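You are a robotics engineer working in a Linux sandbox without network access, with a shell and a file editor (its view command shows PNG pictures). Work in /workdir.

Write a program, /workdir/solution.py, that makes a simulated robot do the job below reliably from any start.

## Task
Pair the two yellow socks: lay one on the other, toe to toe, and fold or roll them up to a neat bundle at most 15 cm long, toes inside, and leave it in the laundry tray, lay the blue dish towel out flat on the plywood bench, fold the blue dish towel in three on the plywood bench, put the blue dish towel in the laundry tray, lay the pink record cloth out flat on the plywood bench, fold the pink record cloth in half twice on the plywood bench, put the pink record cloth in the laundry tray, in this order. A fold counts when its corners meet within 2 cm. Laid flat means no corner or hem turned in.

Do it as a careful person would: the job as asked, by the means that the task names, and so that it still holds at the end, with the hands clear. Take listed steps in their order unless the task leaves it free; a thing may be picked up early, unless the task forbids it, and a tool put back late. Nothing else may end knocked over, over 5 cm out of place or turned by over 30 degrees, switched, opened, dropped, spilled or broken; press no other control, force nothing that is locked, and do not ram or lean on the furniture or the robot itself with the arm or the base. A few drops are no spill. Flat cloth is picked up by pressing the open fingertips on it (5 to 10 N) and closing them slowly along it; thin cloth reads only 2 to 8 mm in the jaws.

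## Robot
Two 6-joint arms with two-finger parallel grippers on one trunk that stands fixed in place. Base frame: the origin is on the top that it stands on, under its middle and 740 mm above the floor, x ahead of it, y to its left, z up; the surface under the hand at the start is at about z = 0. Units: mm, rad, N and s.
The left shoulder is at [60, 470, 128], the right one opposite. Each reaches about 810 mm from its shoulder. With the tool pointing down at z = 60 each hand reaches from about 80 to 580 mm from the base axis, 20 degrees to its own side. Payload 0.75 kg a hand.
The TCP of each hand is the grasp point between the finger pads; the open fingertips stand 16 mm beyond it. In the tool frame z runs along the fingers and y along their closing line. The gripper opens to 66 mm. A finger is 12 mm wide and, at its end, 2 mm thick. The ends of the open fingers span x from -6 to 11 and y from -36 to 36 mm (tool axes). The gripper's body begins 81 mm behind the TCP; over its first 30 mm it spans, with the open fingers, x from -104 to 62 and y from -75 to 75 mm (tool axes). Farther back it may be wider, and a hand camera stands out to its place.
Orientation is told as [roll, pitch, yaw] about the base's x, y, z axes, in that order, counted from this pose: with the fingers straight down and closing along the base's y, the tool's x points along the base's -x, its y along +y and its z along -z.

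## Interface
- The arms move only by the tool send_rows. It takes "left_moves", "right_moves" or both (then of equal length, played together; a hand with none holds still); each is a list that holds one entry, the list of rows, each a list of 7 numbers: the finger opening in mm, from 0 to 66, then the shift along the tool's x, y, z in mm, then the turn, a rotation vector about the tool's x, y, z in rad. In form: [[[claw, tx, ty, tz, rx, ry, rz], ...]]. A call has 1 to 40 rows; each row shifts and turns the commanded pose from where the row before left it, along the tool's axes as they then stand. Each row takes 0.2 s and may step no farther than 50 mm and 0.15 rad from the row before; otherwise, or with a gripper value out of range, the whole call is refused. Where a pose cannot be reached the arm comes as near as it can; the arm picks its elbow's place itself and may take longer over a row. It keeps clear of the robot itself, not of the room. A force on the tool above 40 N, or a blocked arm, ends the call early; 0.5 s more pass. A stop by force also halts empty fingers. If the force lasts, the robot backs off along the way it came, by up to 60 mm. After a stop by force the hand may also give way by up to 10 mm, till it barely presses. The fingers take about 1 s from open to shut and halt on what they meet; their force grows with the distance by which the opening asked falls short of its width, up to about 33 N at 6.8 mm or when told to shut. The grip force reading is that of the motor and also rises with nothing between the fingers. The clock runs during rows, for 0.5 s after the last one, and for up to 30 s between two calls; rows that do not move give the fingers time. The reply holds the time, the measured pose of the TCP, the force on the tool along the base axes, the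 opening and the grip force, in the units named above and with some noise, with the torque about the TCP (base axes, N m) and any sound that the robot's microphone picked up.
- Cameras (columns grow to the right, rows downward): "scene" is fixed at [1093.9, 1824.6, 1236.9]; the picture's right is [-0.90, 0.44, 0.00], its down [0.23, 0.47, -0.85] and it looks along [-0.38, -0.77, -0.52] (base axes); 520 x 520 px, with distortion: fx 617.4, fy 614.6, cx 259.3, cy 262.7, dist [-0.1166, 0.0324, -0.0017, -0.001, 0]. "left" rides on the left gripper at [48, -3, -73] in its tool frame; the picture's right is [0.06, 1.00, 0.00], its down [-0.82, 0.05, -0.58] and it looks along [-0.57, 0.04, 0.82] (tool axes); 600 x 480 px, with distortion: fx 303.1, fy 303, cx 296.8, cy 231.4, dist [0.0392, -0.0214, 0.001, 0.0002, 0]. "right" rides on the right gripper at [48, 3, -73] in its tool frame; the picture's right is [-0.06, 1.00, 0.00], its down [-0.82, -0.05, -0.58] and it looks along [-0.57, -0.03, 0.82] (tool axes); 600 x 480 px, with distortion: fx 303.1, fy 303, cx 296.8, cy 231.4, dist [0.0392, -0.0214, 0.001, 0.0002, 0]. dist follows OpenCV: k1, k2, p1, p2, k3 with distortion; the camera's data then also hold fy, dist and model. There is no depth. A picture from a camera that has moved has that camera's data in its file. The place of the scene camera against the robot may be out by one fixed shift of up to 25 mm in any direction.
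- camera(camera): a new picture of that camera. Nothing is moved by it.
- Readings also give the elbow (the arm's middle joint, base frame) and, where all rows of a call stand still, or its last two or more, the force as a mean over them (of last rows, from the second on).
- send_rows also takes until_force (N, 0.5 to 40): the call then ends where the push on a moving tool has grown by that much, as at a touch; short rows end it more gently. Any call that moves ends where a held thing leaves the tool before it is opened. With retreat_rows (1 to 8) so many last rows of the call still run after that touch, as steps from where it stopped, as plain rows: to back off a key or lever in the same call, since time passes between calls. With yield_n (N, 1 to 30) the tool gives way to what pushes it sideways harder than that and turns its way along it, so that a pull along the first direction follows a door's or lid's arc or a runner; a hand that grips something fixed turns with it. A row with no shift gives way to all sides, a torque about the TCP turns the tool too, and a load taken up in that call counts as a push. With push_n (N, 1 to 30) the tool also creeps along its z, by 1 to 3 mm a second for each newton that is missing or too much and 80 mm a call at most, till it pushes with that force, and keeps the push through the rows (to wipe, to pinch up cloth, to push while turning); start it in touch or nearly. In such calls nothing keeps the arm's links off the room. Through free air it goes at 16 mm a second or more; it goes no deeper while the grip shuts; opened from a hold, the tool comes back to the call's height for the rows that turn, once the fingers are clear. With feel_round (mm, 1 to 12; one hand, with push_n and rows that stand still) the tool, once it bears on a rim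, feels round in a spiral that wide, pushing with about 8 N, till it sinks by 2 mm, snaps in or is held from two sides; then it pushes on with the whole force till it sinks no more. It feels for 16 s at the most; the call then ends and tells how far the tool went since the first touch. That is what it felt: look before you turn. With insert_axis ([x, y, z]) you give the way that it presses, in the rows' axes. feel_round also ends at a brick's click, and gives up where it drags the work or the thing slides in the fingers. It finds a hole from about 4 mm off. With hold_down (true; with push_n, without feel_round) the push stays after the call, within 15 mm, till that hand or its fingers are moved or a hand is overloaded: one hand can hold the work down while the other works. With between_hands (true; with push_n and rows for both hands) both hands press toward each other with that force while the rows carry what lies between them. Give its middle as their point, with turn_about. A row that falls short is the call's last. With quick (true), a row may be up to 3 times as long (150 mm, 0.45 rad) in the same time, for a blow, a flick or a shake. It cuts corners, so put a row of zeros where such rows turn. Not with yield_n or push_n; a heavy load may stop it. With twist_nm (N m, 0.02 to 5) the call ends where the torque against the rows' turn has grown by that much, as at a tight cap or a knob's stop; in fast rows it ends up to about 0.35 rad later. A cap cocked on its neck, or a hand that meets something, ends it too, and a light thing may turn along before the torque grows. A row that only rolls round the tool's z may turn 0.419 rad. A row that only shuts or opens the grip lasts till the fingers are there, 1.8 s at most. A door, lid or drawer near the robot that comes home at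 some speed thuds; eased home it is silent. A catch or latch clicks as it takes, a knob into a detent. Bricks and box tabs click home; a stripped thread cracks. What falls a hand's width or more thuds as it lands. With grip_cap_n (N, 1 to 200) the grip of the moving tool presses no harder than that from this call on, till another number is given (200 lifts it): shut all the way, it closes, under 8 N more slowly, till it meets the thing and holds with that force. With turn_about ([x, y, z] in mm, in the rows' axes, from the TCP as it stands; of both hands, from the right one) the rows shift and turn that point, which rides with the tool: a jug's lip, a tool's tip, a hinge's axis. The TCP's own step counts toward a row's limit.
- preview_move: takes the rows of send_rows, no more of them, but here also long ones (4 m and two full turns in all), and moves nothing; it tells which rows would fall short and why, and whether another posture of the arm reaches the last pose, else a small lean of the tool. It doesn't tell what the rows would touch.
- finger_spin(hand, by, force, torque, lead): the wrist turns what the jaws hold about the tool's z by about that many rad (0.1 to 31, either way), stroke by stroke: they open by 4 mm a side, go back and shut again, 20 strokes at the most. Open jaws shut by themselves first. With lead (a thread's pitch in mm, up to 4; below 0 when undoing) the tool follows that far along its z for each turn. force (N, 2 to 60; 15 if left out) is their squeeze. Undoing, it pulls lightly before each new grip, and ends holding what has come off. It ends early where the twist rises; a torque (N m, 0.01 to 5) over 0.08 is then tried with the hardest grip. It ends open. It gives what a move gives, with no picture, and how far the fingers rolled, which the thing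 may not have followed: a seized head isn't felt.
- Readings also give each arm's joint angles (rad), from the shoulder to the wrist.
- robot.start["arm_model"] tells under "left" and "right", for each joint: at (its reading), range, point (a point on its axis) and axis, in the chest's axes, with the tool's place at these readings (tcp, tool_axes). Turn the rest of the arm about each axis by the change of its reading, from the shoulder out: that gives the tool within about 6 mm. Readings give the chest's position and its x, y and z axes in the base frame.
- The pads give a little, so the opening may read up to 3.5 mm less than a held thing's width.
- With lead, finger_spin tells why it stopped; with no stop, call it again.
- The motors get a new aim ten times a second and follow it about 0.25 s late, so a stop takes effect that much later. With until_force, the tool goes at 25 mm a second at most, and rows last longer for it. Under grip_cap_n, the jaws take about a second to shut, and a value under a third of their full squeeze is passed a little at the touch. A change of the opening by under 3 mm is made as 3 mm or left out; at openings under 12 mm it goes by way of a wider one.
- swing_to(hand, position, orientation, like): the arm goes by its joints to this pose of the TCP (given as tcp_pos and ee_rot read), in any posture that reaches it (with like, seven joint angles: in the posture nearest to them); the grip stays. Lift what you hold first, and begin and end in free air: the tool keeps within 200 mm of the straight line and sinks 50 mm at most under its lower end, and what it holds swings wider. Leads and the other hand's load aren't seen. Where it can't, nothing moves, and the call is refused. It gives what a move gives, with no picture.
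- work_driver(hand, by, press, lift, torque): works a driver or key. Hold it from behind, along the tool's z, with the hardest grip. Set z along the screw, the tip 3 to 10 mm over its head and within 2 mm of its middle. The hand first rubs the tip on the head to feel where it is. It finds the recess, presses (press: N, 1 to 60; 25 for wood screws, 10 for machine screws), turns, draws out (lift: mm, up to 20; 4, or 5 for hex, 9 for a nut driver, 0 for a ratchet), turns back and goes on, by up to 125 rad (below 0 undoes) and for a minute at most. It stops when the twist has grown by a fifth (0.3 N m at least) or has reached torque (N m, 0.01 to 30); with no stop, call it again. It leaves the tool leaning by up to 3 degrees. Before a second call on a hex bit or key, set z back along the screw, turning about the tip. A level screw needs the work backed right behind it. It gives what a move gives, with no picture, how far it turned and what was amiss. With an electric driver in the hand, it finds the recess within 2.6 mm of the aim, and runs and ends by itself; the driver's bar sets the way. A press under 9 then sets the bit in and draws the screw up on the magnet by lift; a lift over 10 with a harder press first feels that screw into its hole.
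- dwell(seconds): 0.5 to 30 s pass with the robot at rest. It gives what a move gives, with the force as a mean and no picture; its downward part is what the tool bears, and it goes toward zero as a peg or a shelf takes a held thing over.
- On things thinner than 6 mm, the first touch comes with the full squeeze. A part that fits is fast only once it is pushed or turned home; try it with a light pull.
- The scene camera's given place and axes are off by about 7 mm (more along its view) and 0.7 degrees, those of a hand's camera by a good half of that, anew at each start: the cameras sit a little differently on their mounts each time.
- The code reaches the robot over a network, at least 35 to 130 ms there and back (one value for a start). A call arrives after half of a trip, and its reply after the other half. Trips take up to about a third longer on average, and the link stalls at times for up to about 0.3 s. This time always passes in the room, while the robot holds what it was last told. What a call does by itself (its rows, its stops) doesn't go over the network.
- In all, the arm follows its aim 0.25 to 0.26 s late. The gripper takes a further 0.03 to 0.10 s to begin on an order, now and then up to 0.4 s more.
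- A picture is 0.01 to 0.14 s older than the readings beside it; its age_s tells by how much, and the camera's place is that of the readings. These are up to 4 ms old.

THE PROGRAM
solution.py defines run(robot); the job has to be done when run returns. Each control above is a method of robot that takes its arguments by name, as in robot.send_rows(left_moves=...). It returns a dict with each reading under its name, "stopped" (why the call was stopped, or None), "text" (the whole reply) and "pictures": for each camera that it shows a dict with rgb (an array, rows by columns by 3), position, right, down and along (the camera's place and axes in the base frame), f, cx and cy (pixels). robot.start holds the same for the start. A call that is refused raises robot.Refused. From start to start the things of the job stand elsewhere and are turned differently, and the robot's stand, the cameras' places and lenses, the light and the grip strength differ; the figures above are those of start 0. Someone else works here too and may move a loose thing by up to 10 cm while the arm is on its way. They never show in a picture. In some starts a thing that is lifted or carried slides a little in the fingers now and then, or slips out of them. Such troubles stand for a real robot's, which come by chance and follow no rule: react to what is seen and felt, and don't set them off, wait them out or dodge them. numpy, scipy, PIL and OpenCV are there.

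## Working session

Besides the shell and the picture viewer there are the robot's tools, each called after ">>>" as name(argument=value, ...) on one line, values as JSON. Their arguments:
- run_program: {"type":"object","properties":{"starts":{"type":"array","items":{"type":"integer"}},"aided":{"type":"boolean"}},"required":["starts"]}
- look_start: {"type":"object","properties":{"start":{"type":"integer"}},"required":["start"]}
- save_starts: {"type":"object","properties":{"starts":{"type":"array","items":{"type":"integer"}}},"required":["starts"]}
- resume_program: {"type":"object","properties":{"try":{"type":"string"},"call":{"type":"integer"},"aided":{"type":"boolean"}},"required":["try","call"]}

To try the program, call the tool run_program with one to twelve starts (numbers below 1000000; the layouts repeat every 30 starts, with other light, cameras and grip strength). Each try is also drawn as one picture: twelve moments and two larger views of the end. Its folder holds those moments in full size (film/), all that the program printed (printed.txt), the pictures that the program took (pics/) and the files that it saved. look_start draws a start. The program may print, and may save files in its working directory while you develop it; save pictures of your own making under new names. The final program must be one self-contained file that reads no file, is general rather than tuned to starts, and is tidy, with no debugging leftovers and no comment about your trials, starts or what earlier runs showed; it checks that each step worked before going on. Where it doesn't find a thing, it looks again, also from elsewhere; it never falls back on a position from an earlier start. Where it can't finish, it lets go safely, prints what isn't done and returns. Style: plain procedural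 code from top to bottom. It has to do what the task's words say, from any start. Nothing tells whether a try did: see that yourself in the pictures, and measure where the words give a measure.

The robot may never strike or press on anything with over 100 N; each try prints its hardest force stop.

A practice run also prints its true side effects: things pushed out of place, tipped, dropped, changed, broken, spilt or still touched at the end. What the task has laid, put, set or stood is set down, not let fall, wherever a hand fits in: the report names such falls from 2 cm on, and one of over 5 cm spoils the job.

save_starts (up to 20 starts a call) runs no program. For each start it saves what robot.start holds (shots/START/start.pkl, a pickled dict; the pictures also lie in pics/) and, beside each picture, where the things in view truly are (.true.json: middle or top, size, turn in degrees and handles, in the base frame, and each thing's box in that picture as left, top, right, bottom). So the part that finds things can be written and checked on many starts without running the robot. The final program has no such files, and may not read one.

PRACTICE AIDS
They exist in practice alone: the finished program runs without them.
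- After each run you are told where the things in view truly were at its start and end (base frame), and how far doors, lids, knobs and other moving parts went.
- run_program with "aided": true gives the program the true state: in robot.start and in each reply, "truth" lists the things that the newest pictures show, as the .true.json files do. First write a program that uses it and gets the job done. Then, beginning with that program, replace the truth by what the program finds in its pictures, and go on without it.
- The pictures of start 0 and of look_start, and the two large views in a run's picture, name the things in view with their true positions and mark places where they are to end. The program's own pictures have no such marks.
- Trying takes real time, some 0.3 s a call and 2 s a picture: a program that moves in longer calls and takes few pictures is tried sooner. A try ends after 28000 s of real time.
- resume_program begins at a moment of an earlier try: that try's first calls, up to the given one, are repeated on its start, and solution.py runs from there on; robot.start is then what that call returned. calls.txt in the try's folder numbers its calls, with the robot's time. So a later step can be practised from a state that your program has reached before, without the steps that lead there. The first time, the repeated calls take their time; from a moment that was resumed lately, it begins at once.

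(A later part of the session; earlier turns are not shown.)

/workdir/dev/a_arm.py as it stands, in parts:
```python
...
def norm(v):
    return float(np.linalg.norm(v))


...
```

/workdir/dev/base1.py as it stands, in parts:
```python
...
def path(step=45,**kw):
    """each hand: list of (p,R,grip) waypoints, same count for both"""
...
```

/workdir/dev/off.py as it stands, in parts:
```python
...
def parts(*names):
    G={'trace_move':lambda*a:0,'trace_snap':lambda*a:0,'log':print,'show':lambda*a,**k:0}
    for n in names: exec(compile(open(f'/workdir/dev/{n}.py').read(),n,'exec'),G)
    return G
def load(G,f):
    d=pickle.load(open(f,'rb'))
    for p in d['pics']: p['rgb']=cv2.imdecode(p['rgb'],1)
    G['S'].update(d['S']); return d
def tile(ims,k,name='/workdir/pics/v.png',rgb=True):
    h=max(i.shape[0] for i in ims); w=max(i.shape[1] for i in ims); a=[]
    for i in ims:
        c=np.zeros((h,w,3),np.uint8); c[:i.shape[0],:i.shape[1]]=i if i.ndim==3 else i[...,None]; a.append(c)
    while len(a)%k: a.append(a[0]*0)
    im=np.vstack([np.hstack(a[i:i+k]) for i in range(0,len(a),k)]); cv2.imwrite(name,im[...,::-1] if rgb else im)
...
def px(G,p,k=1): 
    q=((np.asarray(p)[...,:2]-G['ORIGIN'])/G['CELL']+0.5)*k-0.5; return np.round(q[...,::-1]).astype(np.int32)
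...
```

View /workdir/pics/v.png

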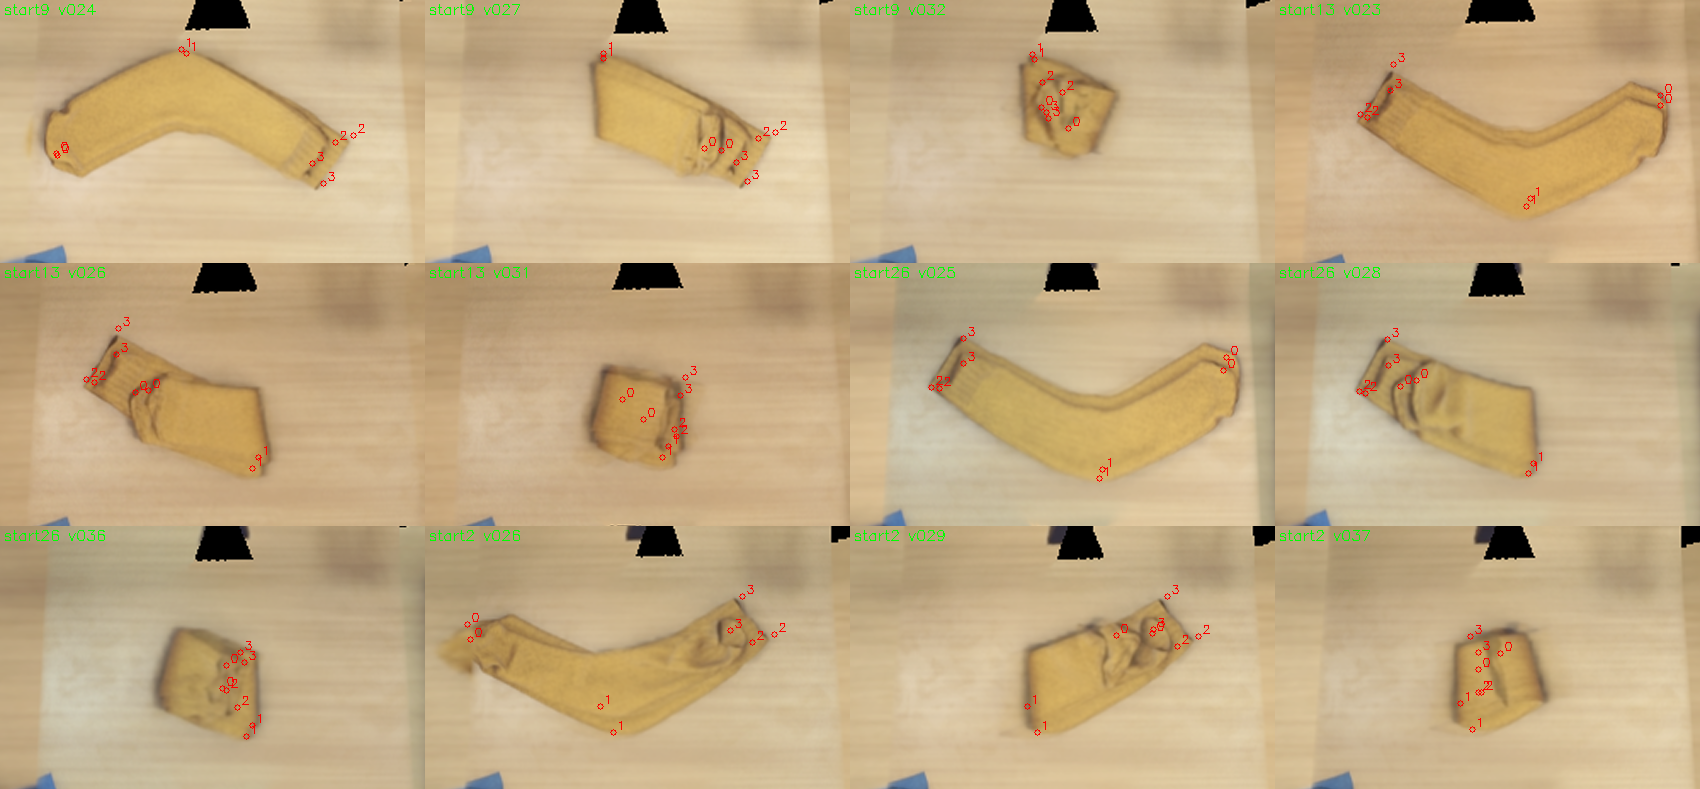

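```bash
cd /workdir/dev; python mos.py blue 0.95 box=60,-420,700,330 022_start10:15,20,23,28,31,34,37,41,44,48,51,55,59 022_start21:15,20 022_start13:42,45,49,53 022_start9:44
```

```text
(no output)
```

View /workdir/pics/v.png

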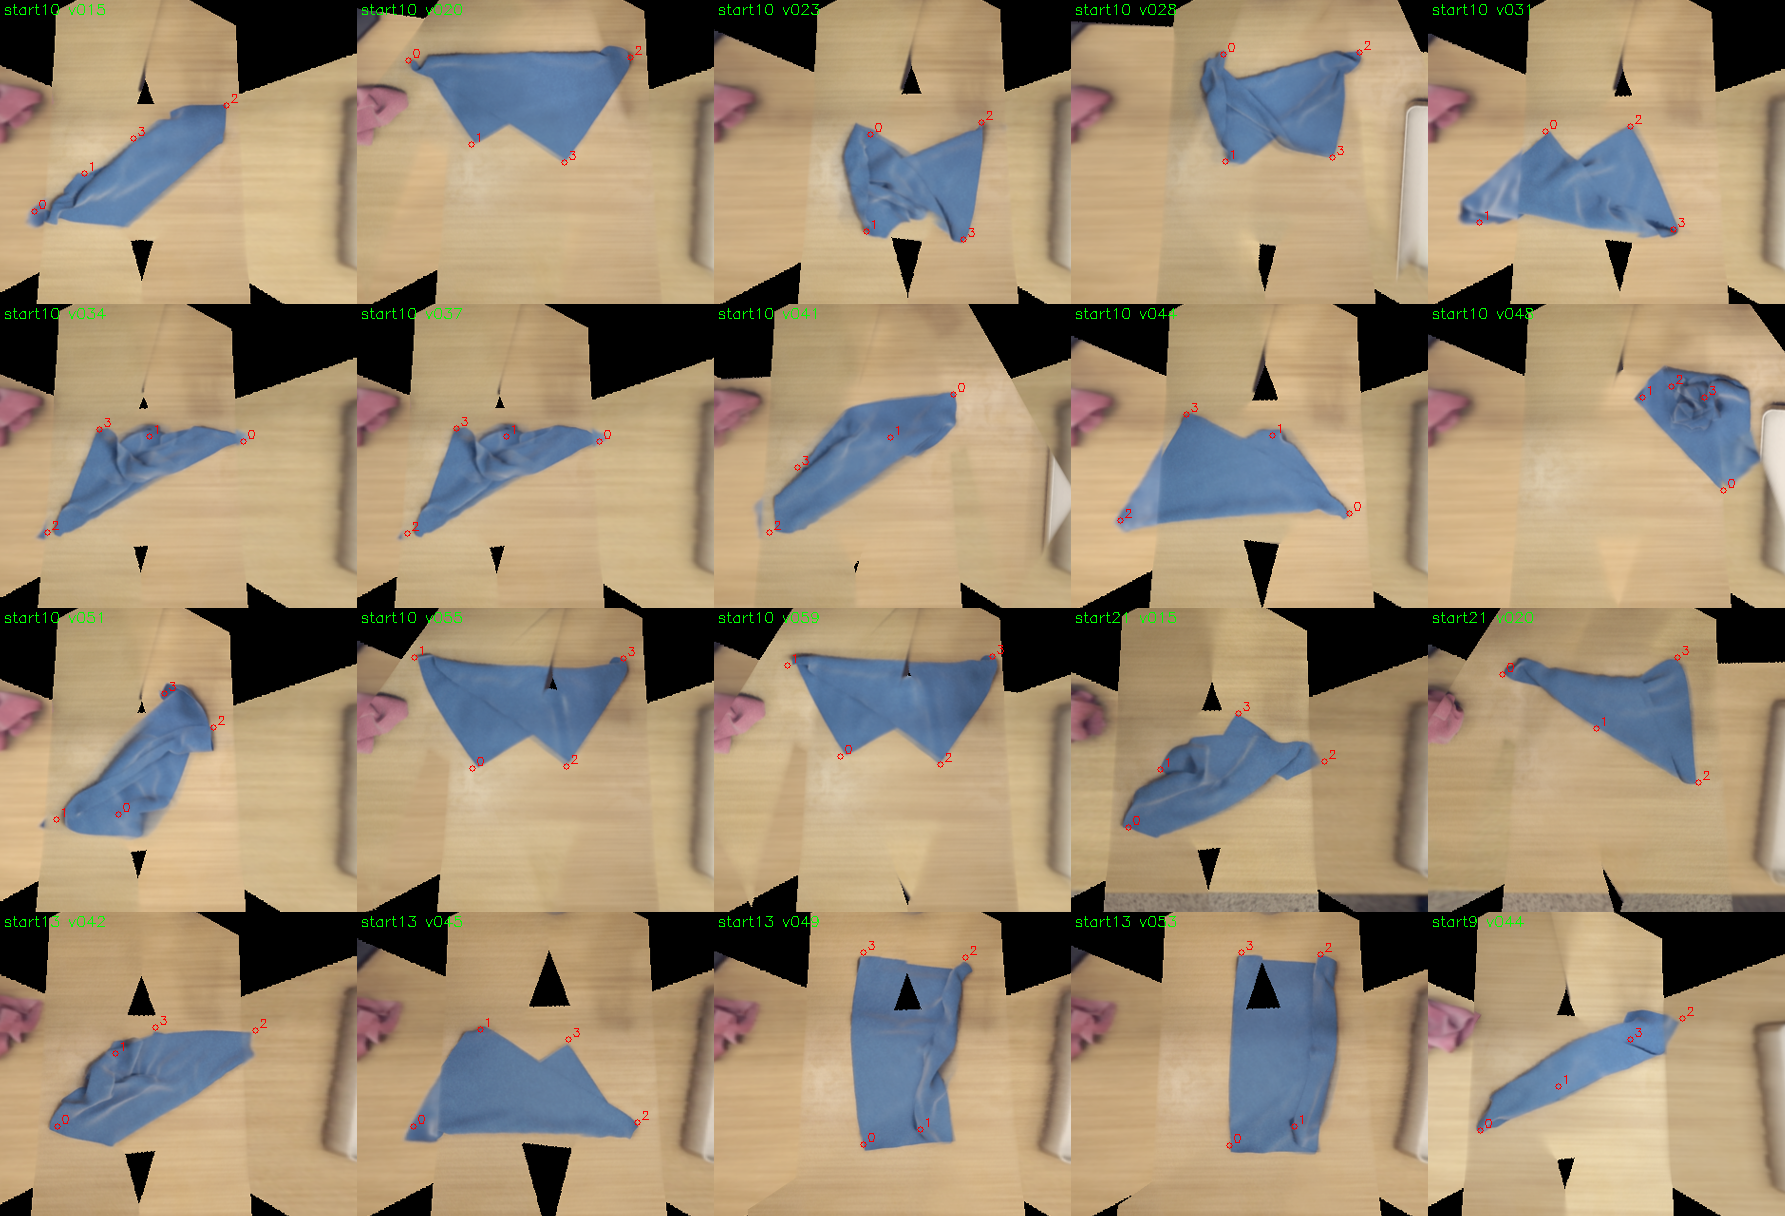

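```bash
cd /workdir/runs; for s in 9 21 16 19; do echo == $s; grep -E "RES (fold|size|unstroked sides)" 022_start$s/log.txt | sed 's/sides.*view/view/' | cut -c1-200; done; grep -h -B3 -A1 "stopped in.*force on the tool" 022_start16/log.txt 022_start10/log.txt | cut -c1-330 | head -24
```

```text
== 9
RES fold [[152.0, -111.0], [177.0, 162.0], [558.0, -136.0], [579.0, 134.0]]
RES unstroked view 73 t 446.1 [[415, -125, 13], [416, 145, 17], [571, 144, 5], [555, -124, 1]] open 0.67 top 18.0
RES size [275.74 278.29] fill 0.98 view 76 t 457.4 [[411, -126, 13], [419, 145, 18], [570, 142, 4], [551, -126, 1]] open 0.67 top 18.0
RES fold [[579.0, 133.0], [553.0, -139.0], [311.0, 158.0], [284.0, -119.0]]
== 21
RES fold [[163.0, -117.0], [167.0, 151.0], [572.0, -112.0], [572.0, 160.0]]
RES unstroked view 58 t 398.5 [[556, 171, 1], [562, -105, 4], [435, -109, 11], [412, 146, 2]] open 0.65 top 18.0
RES size [265.34 277.5 ] fill 0.99 view 61 t 408.6 [[552, 173, 1], [559, -105, 4], [431, -109, 11], [407, 142, 2]] open 0.65 top 18.0
RES fold [[553.0, 167.0], [559.0, -107.0], [294.0, 159.0], [294.0, -115.0]]
RES unstroked view 64 t 424.7 [[318, 163, 20], [321, -107, 21], [426, -109, 17], [415, 142, 2]] open 0.34 top 22.0
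RES size [137.21 279.23] fill 0.98 view 66 t 433.0 [[316, 163, 18], [313, -109, 18], [422, -111, 17], [415, 140, 2]] open 0.34 top 22.0
RES size [147.21 282.21] fill 0.96 view 72 t 459.2 [[336, 569, 39], [313, 307, 20], [418, 296, 14], [424, 550, 8]] open 0.35 top 39.0
== 16
RES fold [[437.0, 176.0], [420.0, -81.0], [177.0, 190.0], [166.0, -70.0]]
RES unstroked view 42 t 343.7 [[183, 196, 2], [171, -65, 5], [197, -55, 22], [203, 166, 22]] open 0.51 top 22.0
RES size [133.55 269.37] fill 0.96 view 44 t 352.6 [[186, 196, 1], [173, -68, 5], [191, -61, 22], [180, 178, 19]] open 0.51 top 22.0
RES fold [[189.0, 195.0], [314.0, 189.0], [170.0, -70.0], [302.0, -77.0]]
RES unstroked view 48 t 370.9 [[182, -12, 28], [174, -63, 2], [176, -61, 3], [174, -68, 5]] open 0.24 top 35.0
RES size [132.35 138.22] fill 0.96 view 51 t 382.3 [[176, -73, 12], [173, -64, 1], [175, -62, 2], [172, -72, 7]] open 0.27 top 17.0
RES size [123.83 150.2 ] fill 0.85 view 57 t 410.6 [[499, 310, 1], [517, 286, 3], [521, 292, 2], [516, 285, 7]] open 0.24 top 41.0
== 19
RES fold [[450.0, 192.0], [427.0, -73.0], [193.0, 192.0], [184.0, -69.0]]
RES unstroked view 50 t 387.7 [[248, 195, 7], [232, -63, 3], [198, -74, 1], [199, 186, 4]] open 0.51 top 19.0
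RES size [130.26 272.26] fill 0.96 view 53 t 399.6 [[252, 196, 6], [224, -61, 5], [195, -70, 1], [204, 187, 4]] open 0.5 top 21.0
RES fold [[196.0, 194.0], [327.0, 194.0], [190.0, -70.0], [314.0, -76.0]]
RES unstroked view 57 t 418.0 [[249, -80, 1], [232, -63, 4], [198, -67, 1], [188, -40, 7]] open 0.27 top 40.0
RES size [138.  143.6] fill 0.91 view 60 t 428.8 [[251, -78, 1], [233, -60, 5], [197, -64, 1], [185, -36, 8]] open 0.28 top 39.0
RES size [134.88 141.13] fill 0.89 view 66 t 456.2 [[578, 283, 5], [547, 295, 8], [508, 273, 5], [492, 303, 12]] open 0.26 top 38.0
[67] rows=2 t=103.1 real=631  | l [212.  79.  54.] [-1.57 -0.39 -0.17] lag[ 3.  4. -6.] Fz=-0.4 op=4.5/0.1 | r [ 207. -218.   59.] [ 1.57 -0.39  0.17] lag[-1. -3. -1.] Fz=-0.2 op=4.5/0.1
[68] rows=1 t=103.9 real=633  | l [212.  78.  27.] [-1.58 -0.39 -0.17] lag[ 4.  3. -3.] Fz=1.9 op=4.5/0.1 | r [ 211. -219.   24.] [ 1.57 -0.39  0.17] lag[ 3. -3.  1.] Fz=2.7 op=4.5/0.1
[69] rows=3 t=105.6 real=640  | l [210.  78.   7.] [-1.56 -0.39 -0.18] lag[7. 3. 6.] Fz=18.2 op=3.5/0.2 | r [ 210. -217.    0.] [ 1.56 -0.38  0.18] lag[ 6. -3.  5.] Fz=19.7 op=2.8/0.0
[70] rows=11 t=106.8 real=647 stopped in row 4 (right hand): the force on the tool passed its limit at 47 N (the readings are from after the stop); the commanded pose is now the measured one stops so far: 1, the hardest at 47 N stopped in row 4 (right hand): the force on the tool passed its limit at 47 N (the readings are from a
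[71] rows=7 t=108.9 real=656  stops so far: 1, the hardest at 47 N | l [372. 248. 341.] [-1.57  0.08 -0.18] lag[2. 4. 1.] Fz=-5.9 op=65.5/0.1 | r [ 373. -182.  338.] [1.57 0.07 0.17] lag[ 3.  3. -2.] Fz=-6.0 op=65.8/0.0
--
RES pinch 52 {'left': 'err=[ 2. -0.] z=6 F=12.4 -> 2.5/20.5 off=[5. 3.] lean=[-0.01 -0.18]', 'right': 'err=[1. 3.] z=1 F=18.0 -> 2.8/27.6 off=[-0. -1.] lean=[0.01 0.18]'}
[85] rows=6 t=123.7 real=732  stops so far: 1, the hardest at 47 N | l [281. 173. 292.] [-1.57  0.01 -0.18] lag[10. -1. -8.] Fz=3.1 op=2.5/20.0 | r [271. -81. 295.] [ 1.57 -0.    0.18] lag[ 1. -2. -5.] Fz=-4.5 op=2.8/27.6
[86] rows=1 t=124.5 real=737  stops so far: 1, the hardest at 47 N | l [277. 181. 292.] [-1.57 -0.   -0.18] lag[ 8.  0. -8.] Fz=5.5 op=2.5/20.2 | r [274. -83. 292.] [ 1.57 -0.01  0.17] lag[ 3.  3. -9.] Fz=4.1 op=2.8/27.6
[87] rows=1 t=126.2 real=749 stopped in row 1 (right hand): the force on the tool changed by as much as was asked; the commanded pose now lies on the row's line, as far along as the tool got stops so far: 1, the hardest at 47 N stopped in row 1 (right hand): the force on the tool changed by as much as was asked; the commanded po
RES stretch 253 285 [-5.0, 8.2] [0.8, -2.6] ['2.5/20.3', '2.8/26.7'] stopped in row 1 (right hand):
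--
[112] rows=2 t=163.1 real=966  stops so far: 1, the hardest at 47 N | l [218.  76.  58.] [-1.55 -0.38 -0.18] lag[ 9.  1. -1.] Fz=-0.4 op=4.2/0.0 | r [ 210. -222.   60.] [ 1.55 -0.39  0.19] lag[ 2. -7. -1.] Fz=-0.5 op=4.8/0.0
[113] rows=1 t=163.9 real=969  stops so far: 1, the hardest at 47 N | l [219.  74.  30.] [-1.56 -0.38 -0.18] lag[11. -1.  3.] Fz=2.4 op=4.2/0.0 | r [ 213. -219.   23.] [ 1.55 -0.39  0.19] lag[ 4. -4.  2.] Fz=1.8 op=4.8/0.1
[114] rows=3 t=165.1 real=973  stops so far: 1, the hardest at 47 N | l [209.  79.   7.] [-1.55 -0.39 -0.19] lag[13. -0.  9.] Fz=15.6 op=3.5/0.0 | r [ 208. -217.    0.] [ 1.54 -0.39  0.2 ] lag[ 5. -3.  7.] Fz=25.4 op=3.0/0.0
[115] rows=11 t=166.3 real=978 stopped in row 3 (right hand): the force on the tool passed its limit at 49 N (the readings are from after the stop); the commanded pose is now the measured one stops so far: 2, the hardest at 49 N stopped in row 3 (right hand): the force on the tool passed its limit at 49 N (the readings are from 
[116] rows=7 t=168.4 real=985  stops so far: 2, the hardest at 49 N | l [375. 247. 337.] [-1.56  0.07 -0.18] lag[ 5.  3. -3.] Fz=-5.2 op=65.8/0.0 | r [ 365. -188.  341.] [1.57 0.08 0.17] lag[-5. -3.  1.] Fz=-6.9 op=66.0/0.1
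--
RES pinch 52 {'left': 'err=[ 1. -0.] z=10 F=11.2 -> 9.5/30.0 off=[2. 1.] lean=[ 0.04 -0.47]', 'right': 'err=[1. 1.] z=2 F=12.6 -> 1.5/22.4 off=[-4.  0.] lean=[-0.04  0.47]'}
[174] rows=8 t=249.2 real=1440  stops so far: 2, the hardest at 49 N | l [276. 133. 293.] [-1.56 -0.01 -0.48] lag[ 5. -5. -7.] Fz=3.3 op=9.5/29.6 | r [266. -23. 296.] [ 1.59 -0.01  0.47] lag[-4. -4. -3.] Fz=-4.7 op=1.5/22.7
[175] rows=1 t=250.0 real=1444  stops so far: 2, the hardest at 49 N | l [276. 141. 293.] [-1.56 -0.01 -0.48] lag[ 6. -4. -7.] Fz=1.3 op=9.5/29.5 | r [270. -25. 290.] [ 1.58 -0.01  0.46] lag[-0.  1. -9.] Fz=4.4 op=1.5/22.7
[176] rows=2 t=251.8 real=1454 stopped in row 1 (right hand): the force on the tool changed by as much as was asked; the commanded pose now lies on the row's line, as far along as the tool got stops so far: 2, the hardest at 49 N stopped in row 1 (right hand): the force on the tool changed by as much as was asked; the commanded 
RES stretch 157 195 [-3.9, 6.9] [1.4, -3.5] ['9.5/30.3', '1.5/22.6'] stopped in row 1 (right hand):
--
```

```bash
cd /workdir/dev; cat t9.py t10.py t13.py off.py; ls ../runs | sed 's/_start.*//' | uniq -c | tr '\n' ' '
```

```text
"""collect shapes with truth"""
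import sys,re; sys.path.insert(0,'/workdir/dev')
from off import *
G=parts('a_arm','b_cam','d_see'); free(G); out=[]
for d in sorted(glob.glob('/workdir/runs/0[0-9][0-9]_start*')):
    if int(d.split('/')[-1][:3])<13 or not os.path.exists(d+'/log.txt'): continue
    fs=sorted(glob.glob(d+'/v*.pkl'))
    for line in open(d+'/log.txt'):
        m=re.match(r'RES flatten.* view (\d+) .*open ([0-9.]+)',line)
        if not m: continue
        f=fs[int(m.group(1))-1]; v=load(G,f); G['S'].setdefault('bench',np.ones((410,650),bool))
        c0=eval(re.search(r'\[\[.*\]\]',line).group(0))
        for colour,name in (('blue','blue dish towel'),('pink','pink record cloth')):
            t=v['truth'][name][0]
            if np.abs(np.array(t['own_corners']).astype(int)-c0).max()>1: continue
            s=G['patches'](v['pics'],colour,2.0)
            if s: out.append(dict(file=f,colour=colour,shape=s[0],corners=np.array(t['own_corners']),open=t['lies_open'],img=mosaic(G,v['pics'])))
pickle.dump(out,open('/tmp/shapes.pkl','wb')); print(len(out),sum(o['open']<0.85 for o in out))
import sys; sys.path.insert(0,'/workdir/dev')
from off import *
G=parts('a_arm','b_cam','d_see'); O=pickle.load(open('/tmp/shapes.pkl','rb')); ims=[]; seen=[]
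for o in O:
    if not 0.33<o['open']<0.85 or any(np.abs(o['corners']-c).max()<15 for c in seen): continue
    seen.append(o['corners']); s=o['shape']; m=o['img'].copy()
    for i,c in enumerate(o['corners']): cv2.circle(m,tuple(px(G,c).tolist()),2,(255,0,0),-1); cv2.putText(m,str(i),tuple((px(G,c)+[3,-3]).tolist()),0,0.35,(255,0,0),1)
    for c in G['corners_of'](s): cv2.circle(m,tuple(px(G,c['at']).tolist()),5,(0,0,0),1); cv2.putText(m,'%.0f'%np.degrees(c['angle']),tuple((px(G,c['at']-25*c['inward'])+[-8,4]).tolist()),0,0.3,(0,0,0),1)
    x,y=px(G,s['centre']); m=np.pad(m,((150,150),(150,150),(0,0)))[y+150-115:y+150+115,x+150-135:x+150+135]; ims.append(m)
print(len(ims)); tile(ims,7)
import sys; sys.path.insert(0,'/workdir/dev')
from off import *
G=parts('a_arm','b_cam','d_see','c_hand','e_cloth'); G['log']=lambda*a:L.append(a); O=pickle.load(open('/tmp/shapes.pkl','rb')); ims=[]; seen=[]; L=[]
for o in O:
    if not 0.36<o['open']<0.85 or any(np.abs(o['corners']-c).max()<15 for c in seen): continue
    seen.append(o['corners']); s=o['shape']; m=o['img'].copy(); load(G,o['file'])
    G['S'].setdefault('tray',dict(centre=np.array([450,430.]),out=np.array([1.,0]),side=np.array([0,1.])))
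    for i,c in enumerate(o['corners']): cv2.circle(m,tuple(px(G,c).tolist()),2,(255,0,0),-1)
    h=G['best_hold'](G['TOWEL'] if o['colour']=='blue' else G['RECORD_CLOTH'],s,[])
    for at,w in (h[0].values() if h else []): cv2.line(m,tuple(px(G,at).tolist()),tuple(px(G,at-52*w).tolist()),(0,0,0),2)
    x,y=px(G,s['centre']); m=np.ascontiguousarray(np.pad(m,((150,150),(150,150),(0,0)))[y+150-115:y+150+115,x+150-135:x+150+135]); cv2.putText(m,str(L[-1][1]),(5,20),0,0.6,(0,255,0),2); ims.append(cv2.resize(m,None,fx=.75,fy=.75,interpolation=cv2.INTER_AREA))
print(len(ims)); tile(ims,9)
"""offline helpers: load the parts and saved pictures"""
import pickle,glob,cv2,numpy as np,os
def parts(*names):
    G={'trace_move':lambda*a:0,'trace_snap':lambda*a:0,'log':print,'show':lambda*a,**k:0}
    for n in names: exec(compile(open(f'/workdir/dev/{n}.py').read(),n,'exec'),G)
    return G
def load(G,f):
    d=pickle.load(open(f,'rb'))
    for p in d['pics']: p['rgb']=cv2.imdecode(p['rgb'],1)
    G['S'].update(d['S']); return d
def tile(ims,k,name='/workdir/pics/v.png',rgb=True):
    h=max(i.shape[0] for i in ims); w=max(i.shape[1] for i in ims); a=[]
    for i in ims:
        c=np.zeros((h,w,3),np.uint8); c[:i.shape[0],:i.shape[1]]=i if i.ndim==3 else i[...,None]; a.append(c)
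    while len(a)%k: a.append(a[0]*0)
    im=np.vstack([np.hstack(a[i:i+k]) for i in range(0,len(a),k)]); cv2.imwrite(name,im[...,::-1] if rgb else im)
def mosaic(G,pics,z=2.):
    t=0;w=0
    for p in pics:
        rgb,wt=G['warped'](p,z); t=t+rgb*wt[...,None]; w=w+wt
    return np.ascontiguousarray(np.clip(t/(w[...,None]+1e-12),0,255).astype(np.uint8))
def px(G,p,k=1): 
    q=((np.asarray(p)[...,:2]-G['ORIGIN'])/G['CELL']+0.5)*k-0.5; return np.round(q[...,::-1]).astype(np.int32)
def free(G):
    f=np.full((480,600),255,np.uint8)
    for o in G['FINGER_OUTLINES']: cv2.fillPoly(f,[np.array(o)],0)
    G['S']['free']=dict(left=f,right=f)
      1 003       1 004       1 005       6 006       6 007       6 008      12 009      12 010       1 011       1 012      12 013       1 014       1 015       1 016      12 017       1 018       1 019       1 020       1 021      12 022 
```

```bash
cd /workdir/dev; time python t9.py
```

```text
282 168
real	1m2.405s
user	1m0.699s
sys	0m5.813s
```

```bash
cd /workdir/dev; cat > t14.py <<'EOF'
"""hold selection against the truth: t14.py colour lo hi [page]"""
import sys; sys.path.insert(0,'/workdir/dev')
from off import *
G=parts('a_arm','b_cam','d_see','c_hand','e_cloth'); G['log']=lambda*a:L.append(a); G['TUNE']={}; O=pickle.load(open('/tmp/shapes.pkl','rb')); ims=[]; seen=[]; L=[]; kinds=[]
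lo,hi=float(sys.argv[2]),float(sys.argv[3]); page=int(sys.argv[4]) if len(sys.argv)>4 else 0
for n,o in enumerate(O):
    if o['colour']!=sys.argv[1] or not lo<o['open']<hi or any(np.abs(o['corners']-c).max()<15 for c in seen): continue
    seen.append(o['corners']); s=o['shape']; m=o['img'].copy(); G['S'].update(pickle.load(open(o['file'],'rb'))['S'])
    G['S'].setdefault('tray',dict(centre=np.array([450,430.]),out=np.array([1.,0]),side=np.array([0,1.])))
    for i,c in enumerate(o['corners']): cv2.circle(m,tuple(px(G,c).tolist()),2,(255,0,0),-1); cv2.putText(m,str(i),tuple((px(G,c)+[3,-3]).tolist()),0,0.4,(255,255,0),1)
    for c in G['corners_of'](s): cv2.circle(m,tuple(px(G,c['at']).tolist()),5,(0,0,0),1)
    h=G['best_hold'](G['TOWEL'] if o['colour']=='blue' else G['RECORD_CLOTH'],s,[]); kind='-'
    if h:
        d=[np.linalg.norm(o['corners'][:,:2]-(at-25*w),axis=1) for at,w in h[0].values()]; k=sorted(int(x.argmin()) for x in d)
        kind='x' if max(x.min() for x in d)>60 else 'S' if k in ([0,1],[2,3]) else 'L' if k in ([1,2],[0,3]) else 'D'
    kinds.append(kind)
    for at,w in (h[0].values() if h else []): cv2.line(m,tuple(px(G,at).tolist()),tuple(px(G,at-52*w).tolist()),(0,0,0),2)
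    x,y=px(G,s['centre']); m=np.ascontiguousarray(np.pad(m,((150,150),(150,150),(0,0)))[y+150-110:y+150+110,x+150-130:x+150+130]); cv2.putText(m,f"{n} {kind} {L[-1][1]}",(5,20),0,0.6,(0,255,0),2); ims.append(m)
print(len(ims),''.join(kinds),{k:kinds.count(k) for k in set(kinds)}); tile(ims[35*page:35*page+35],7)
EOF
python t14.py blue 0.38 0.85 0
```

```text
60 DSDSSDSSSLLDDLLSDSLLSDLSLDxDDDDDDLDDSDSDDDDSSSSSxSDDLSDSSSLS {'L': 11, 'x': 2, 'D': 24, 'S': 23}
```

View /workdir/pics/v.png

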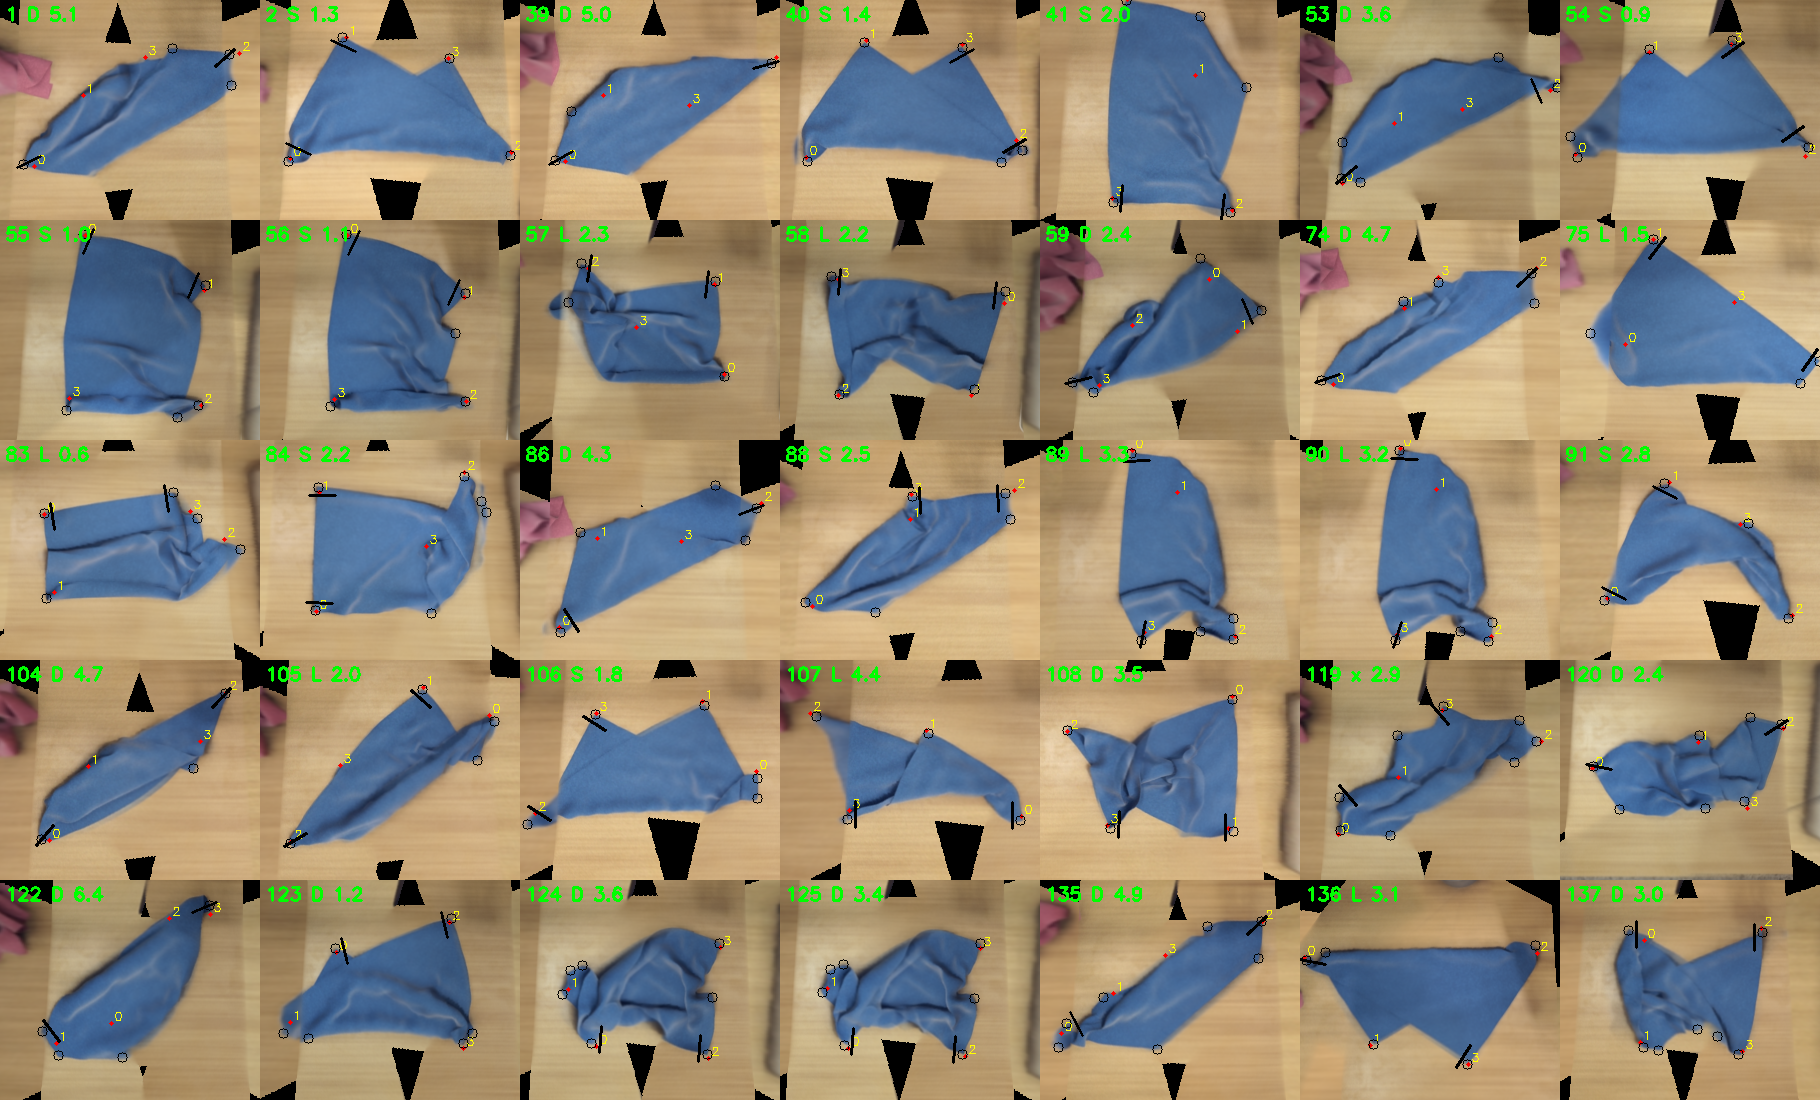

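```bash
cd /workdir/dev; python t14.py pink 0.38 0.85 0
```

```text
49 DDDDLLLDLLLSLLLLLLDLDxDDSLDDDLSSSSDDDDSLSxDLDDDSL {'S': 9, 'D': 20, 'L': 18, 'x': 2}
```

View /workdir/pics/v.png

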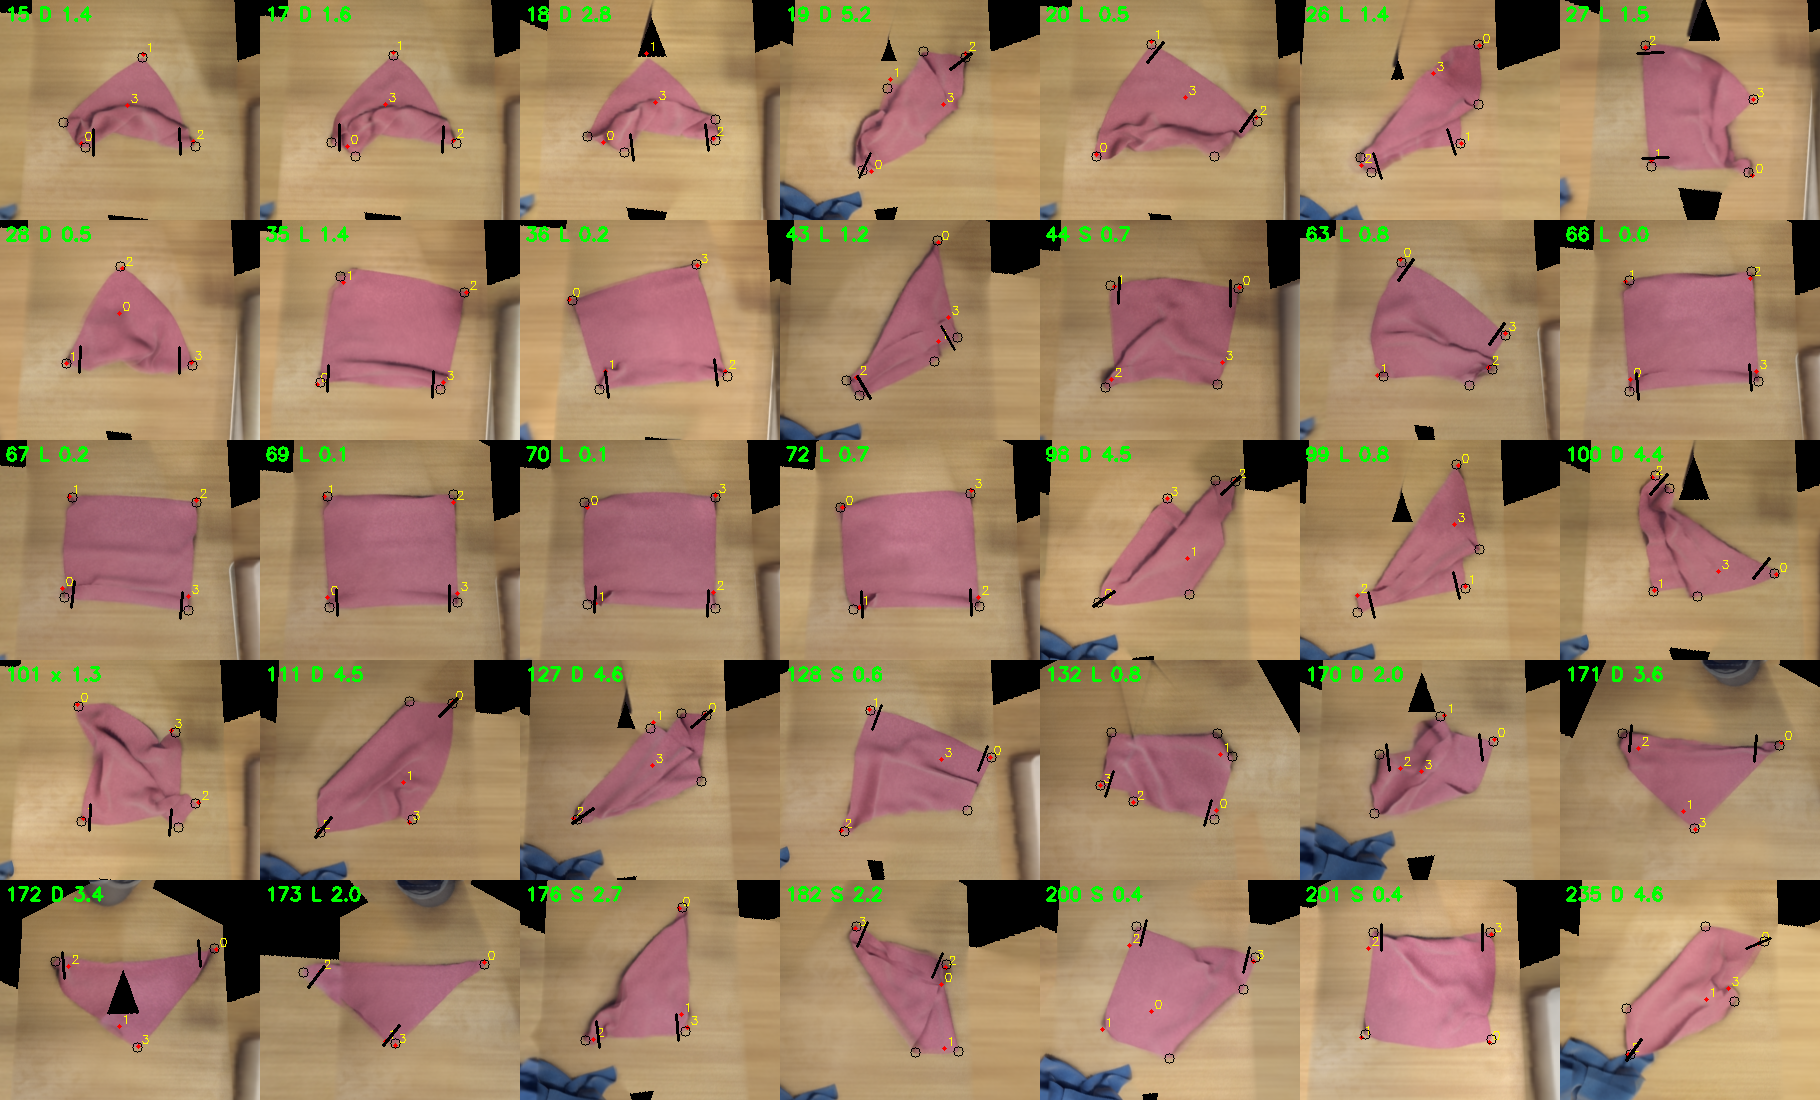

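```bash
cd /workdir/dev; cat > t15.py <<'EOF'
import sys; sys.path.insert(0,'/workdir/dev')
from off import *
G=parts('a_arm','b_cam','d_see','c_hand','e_cloth'); G['log']=lambda*a:0; O=pickle.load(open('/tmp/shapes.pkl','rb')); np.set_printoptions(precision=1,suppress=True)
for n in map(int,sys.argv[1:]):
    o=O[n]; s=o['shape']; G['S'].update(pickle.load(open(o['file'],'rb'))['S']); G['S'].setdefault('tray',dict(centre=np.array([450,430.]),out=np.array([1.,0]),side=np.array([0,1.])))
    print(n,o['corners'][:,:2].round().tolist())
    for cost,pair in sorted(G['holds_on'](G['TOWEL'] if o['colour']=='blue' else G['RECORD_CLOTH'],s),key=lambda o:o[0])[:4]:
        k=[int(np.linalg.norm(o['corners'][:,:2]-(at-25*w),axis=1).argmin()) for at,w in pair]; out=[]
        for l,r in (pair,pair[::-1]):
            span=l[0]-r[0]; turn=G['wrap'](np.pi/2-G['angle_of'](span)); room=G['norm'](span)-90*max(abs(w@G['unit'](span)) for at,w in pair)
            if abs(turn)<1.85: out.append(f"turn {turn:.1f} room {room:.0f} eff {G['effort']('left',l):.1f} {G['effort']('right',r):.1f}")
        print('   ',k,round(cost,1),out)
EOF
python t15.py 171 172 108 137 123 124 15 28 59 120
```

```text
171 [[164.0, 96.0], [302.0, -100.0], [175.0, -190.0], [338.0, -77.0]]
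    [3, 0] 0.4 ['turn -0.7 room 103 eff 0.0 0.0']
    [2, 3] 1.2 ['turn 0.8 room 97 eff 0.2 0.0']
    [0, 2] 3.5 ['turn 0.1 room 252 eff 0.0 0.0']
172 [[138.0, 218.0], [291.0, 25.0], [173.0, -78.0], [333.0, 62.0]]
    [3, 0] 0.6 ['turn -0.8 room 112 eff 0.0 0.0']
    [2, 3] 1.4 ['turn 0.7 room 98 eff 0.0 0.0']
    [0, 2] 3.4 ['turn -0.1 room 274 eff 0.0 0.0']
108 [[312.0, 163.0], [577.0, 155.0], [382.0, -166.0], [570.0, -86.0]]
    [1, 0] 0.9 ['turn 1.6 room 233 eff 0.2 1.9', 'turn -1.6 room 233 eff 0.0 inf']
    [2, 3] 1.1 ['turn 1.2 room 167 eff 4.2 0.0']
    [3, 1] 3.0 ['turn 0.0 room 213 eff 0.1 0.4']
    [0, 2] 4.1 ['turn -0.2 room 294 eff 0.0 0.0']
137 [[341.0, -92.0], [545.0, -101.0], [315.0, 142.0], [562.0, 104.0]]
    [3, 2] 0.9 ['turn 1.7 room 96 eff 0.2 2.1', 'turn -1.5 room 96 eff 0.0 inf']
    [2, 0] 3.0 ['turn 0.0 room 237 eff 0.0 0.0']
    [0, 1] 3.3 ['turn -1.8 room 82 eff 0.4 0.3', 'turn 1.3 room 82 eff 1.3 0.0']
    [0, 1] 3.4 ['turn -1.8 room 97 eff 0.4 0.3', 'turn 1.3 room 97 eff 3.1 0.0']
123 [[355.0, -164.0], [497.0, -257.0], [297.0, 62.0], [549.0, 90.0]]
    [2, 0] 1.0 ['turn -0.3 room 206 eff 0.0 0.0']
    [3, 2] 1.4 ['turn 1.4 room 114 eff 0.1 0.0', 'turn -1.8 room 114 eff 0.0 3.5']
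    [3, 2] 2.3 ['turn 1.4 room 202 eff 0.2 0.0', 'turn -1.8 room 202 eff 0.0 1.5']
    [0, 1] 2.5 ['turn -0.9 room 60 eff 0.7 0.0']
124 [[562.0, -107.0], [447.0, -165.0], [586.0, 115.0], [365.0, 140.0]]
    [2, 3] 2.1 ['turn 1.7 room 191 eff 0.3 1.9', 'turn -1.5 room 191 eff 0.0 inf']
    [3, 1] 2.9 ['turn -0.3 room 139 eff 0.0 0.0']
    [0, 2] 3.1 ['turn 0.1 room 199 eff 0.3 0.2']
    [3, 1] 5.2 ['turn -0.3 room 166 eff 0.0 0.0']
15 [[402.0, -44.0], [224.0, 79.0], [398.0, 180.0], [326.0, 47.0]]
    [2, 1] 1.2 ['turn 1.0 room 159 eff 0.0 0.0']
    [0, 2] 1.4 ['turn -0.0 room 173 eff 0.0 0.0']
    [1, 0] 1.8 ['turn -0.7 room 171 eff 0.0 0.0']
    [0, 2] 1.8 ['turn 0.1 room 104 eff 0.0 0.0']
28 [[314.0, 42.0], [414.0, -64.0], [225.0, 47.0], [413.0, 186.0]]
    [1, 3] 0.5 ['turn 0.0 room 200 eff 0.0 0.0']
    [3, 2] 0.9 ['turn 0.9 room 203 eff 0.0 0.0']
    [2, 1] 1.0 ['turn -1.1 room 186 eff 0.0 0.0']
59 [[327.0, -68.0], [431.0, -13.0], [420.0, -222.0], [541.0, -288.0]]
    [3, 1] 2.3 ['turn -0.5 room 255 eff 0.0 0.0']
    [0, 3] 2.4 ['turn -0.8 room 313 eff 0.2 0.0']
    [3, 1] 4.2 ['turn -0.5 room 336 eff 0.0 0.0']
    [0, 3] 5.2 ['turn -0.7 room 234 eff 0.2 0.0']
120 [[484.0, -190.0], [431.0, 22.0], [403.0, 193.0], [563.0, 121.0]]
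    [2, 0] 2.3 ['turn -0.2 room 231 eff 0.0 0.0']
```

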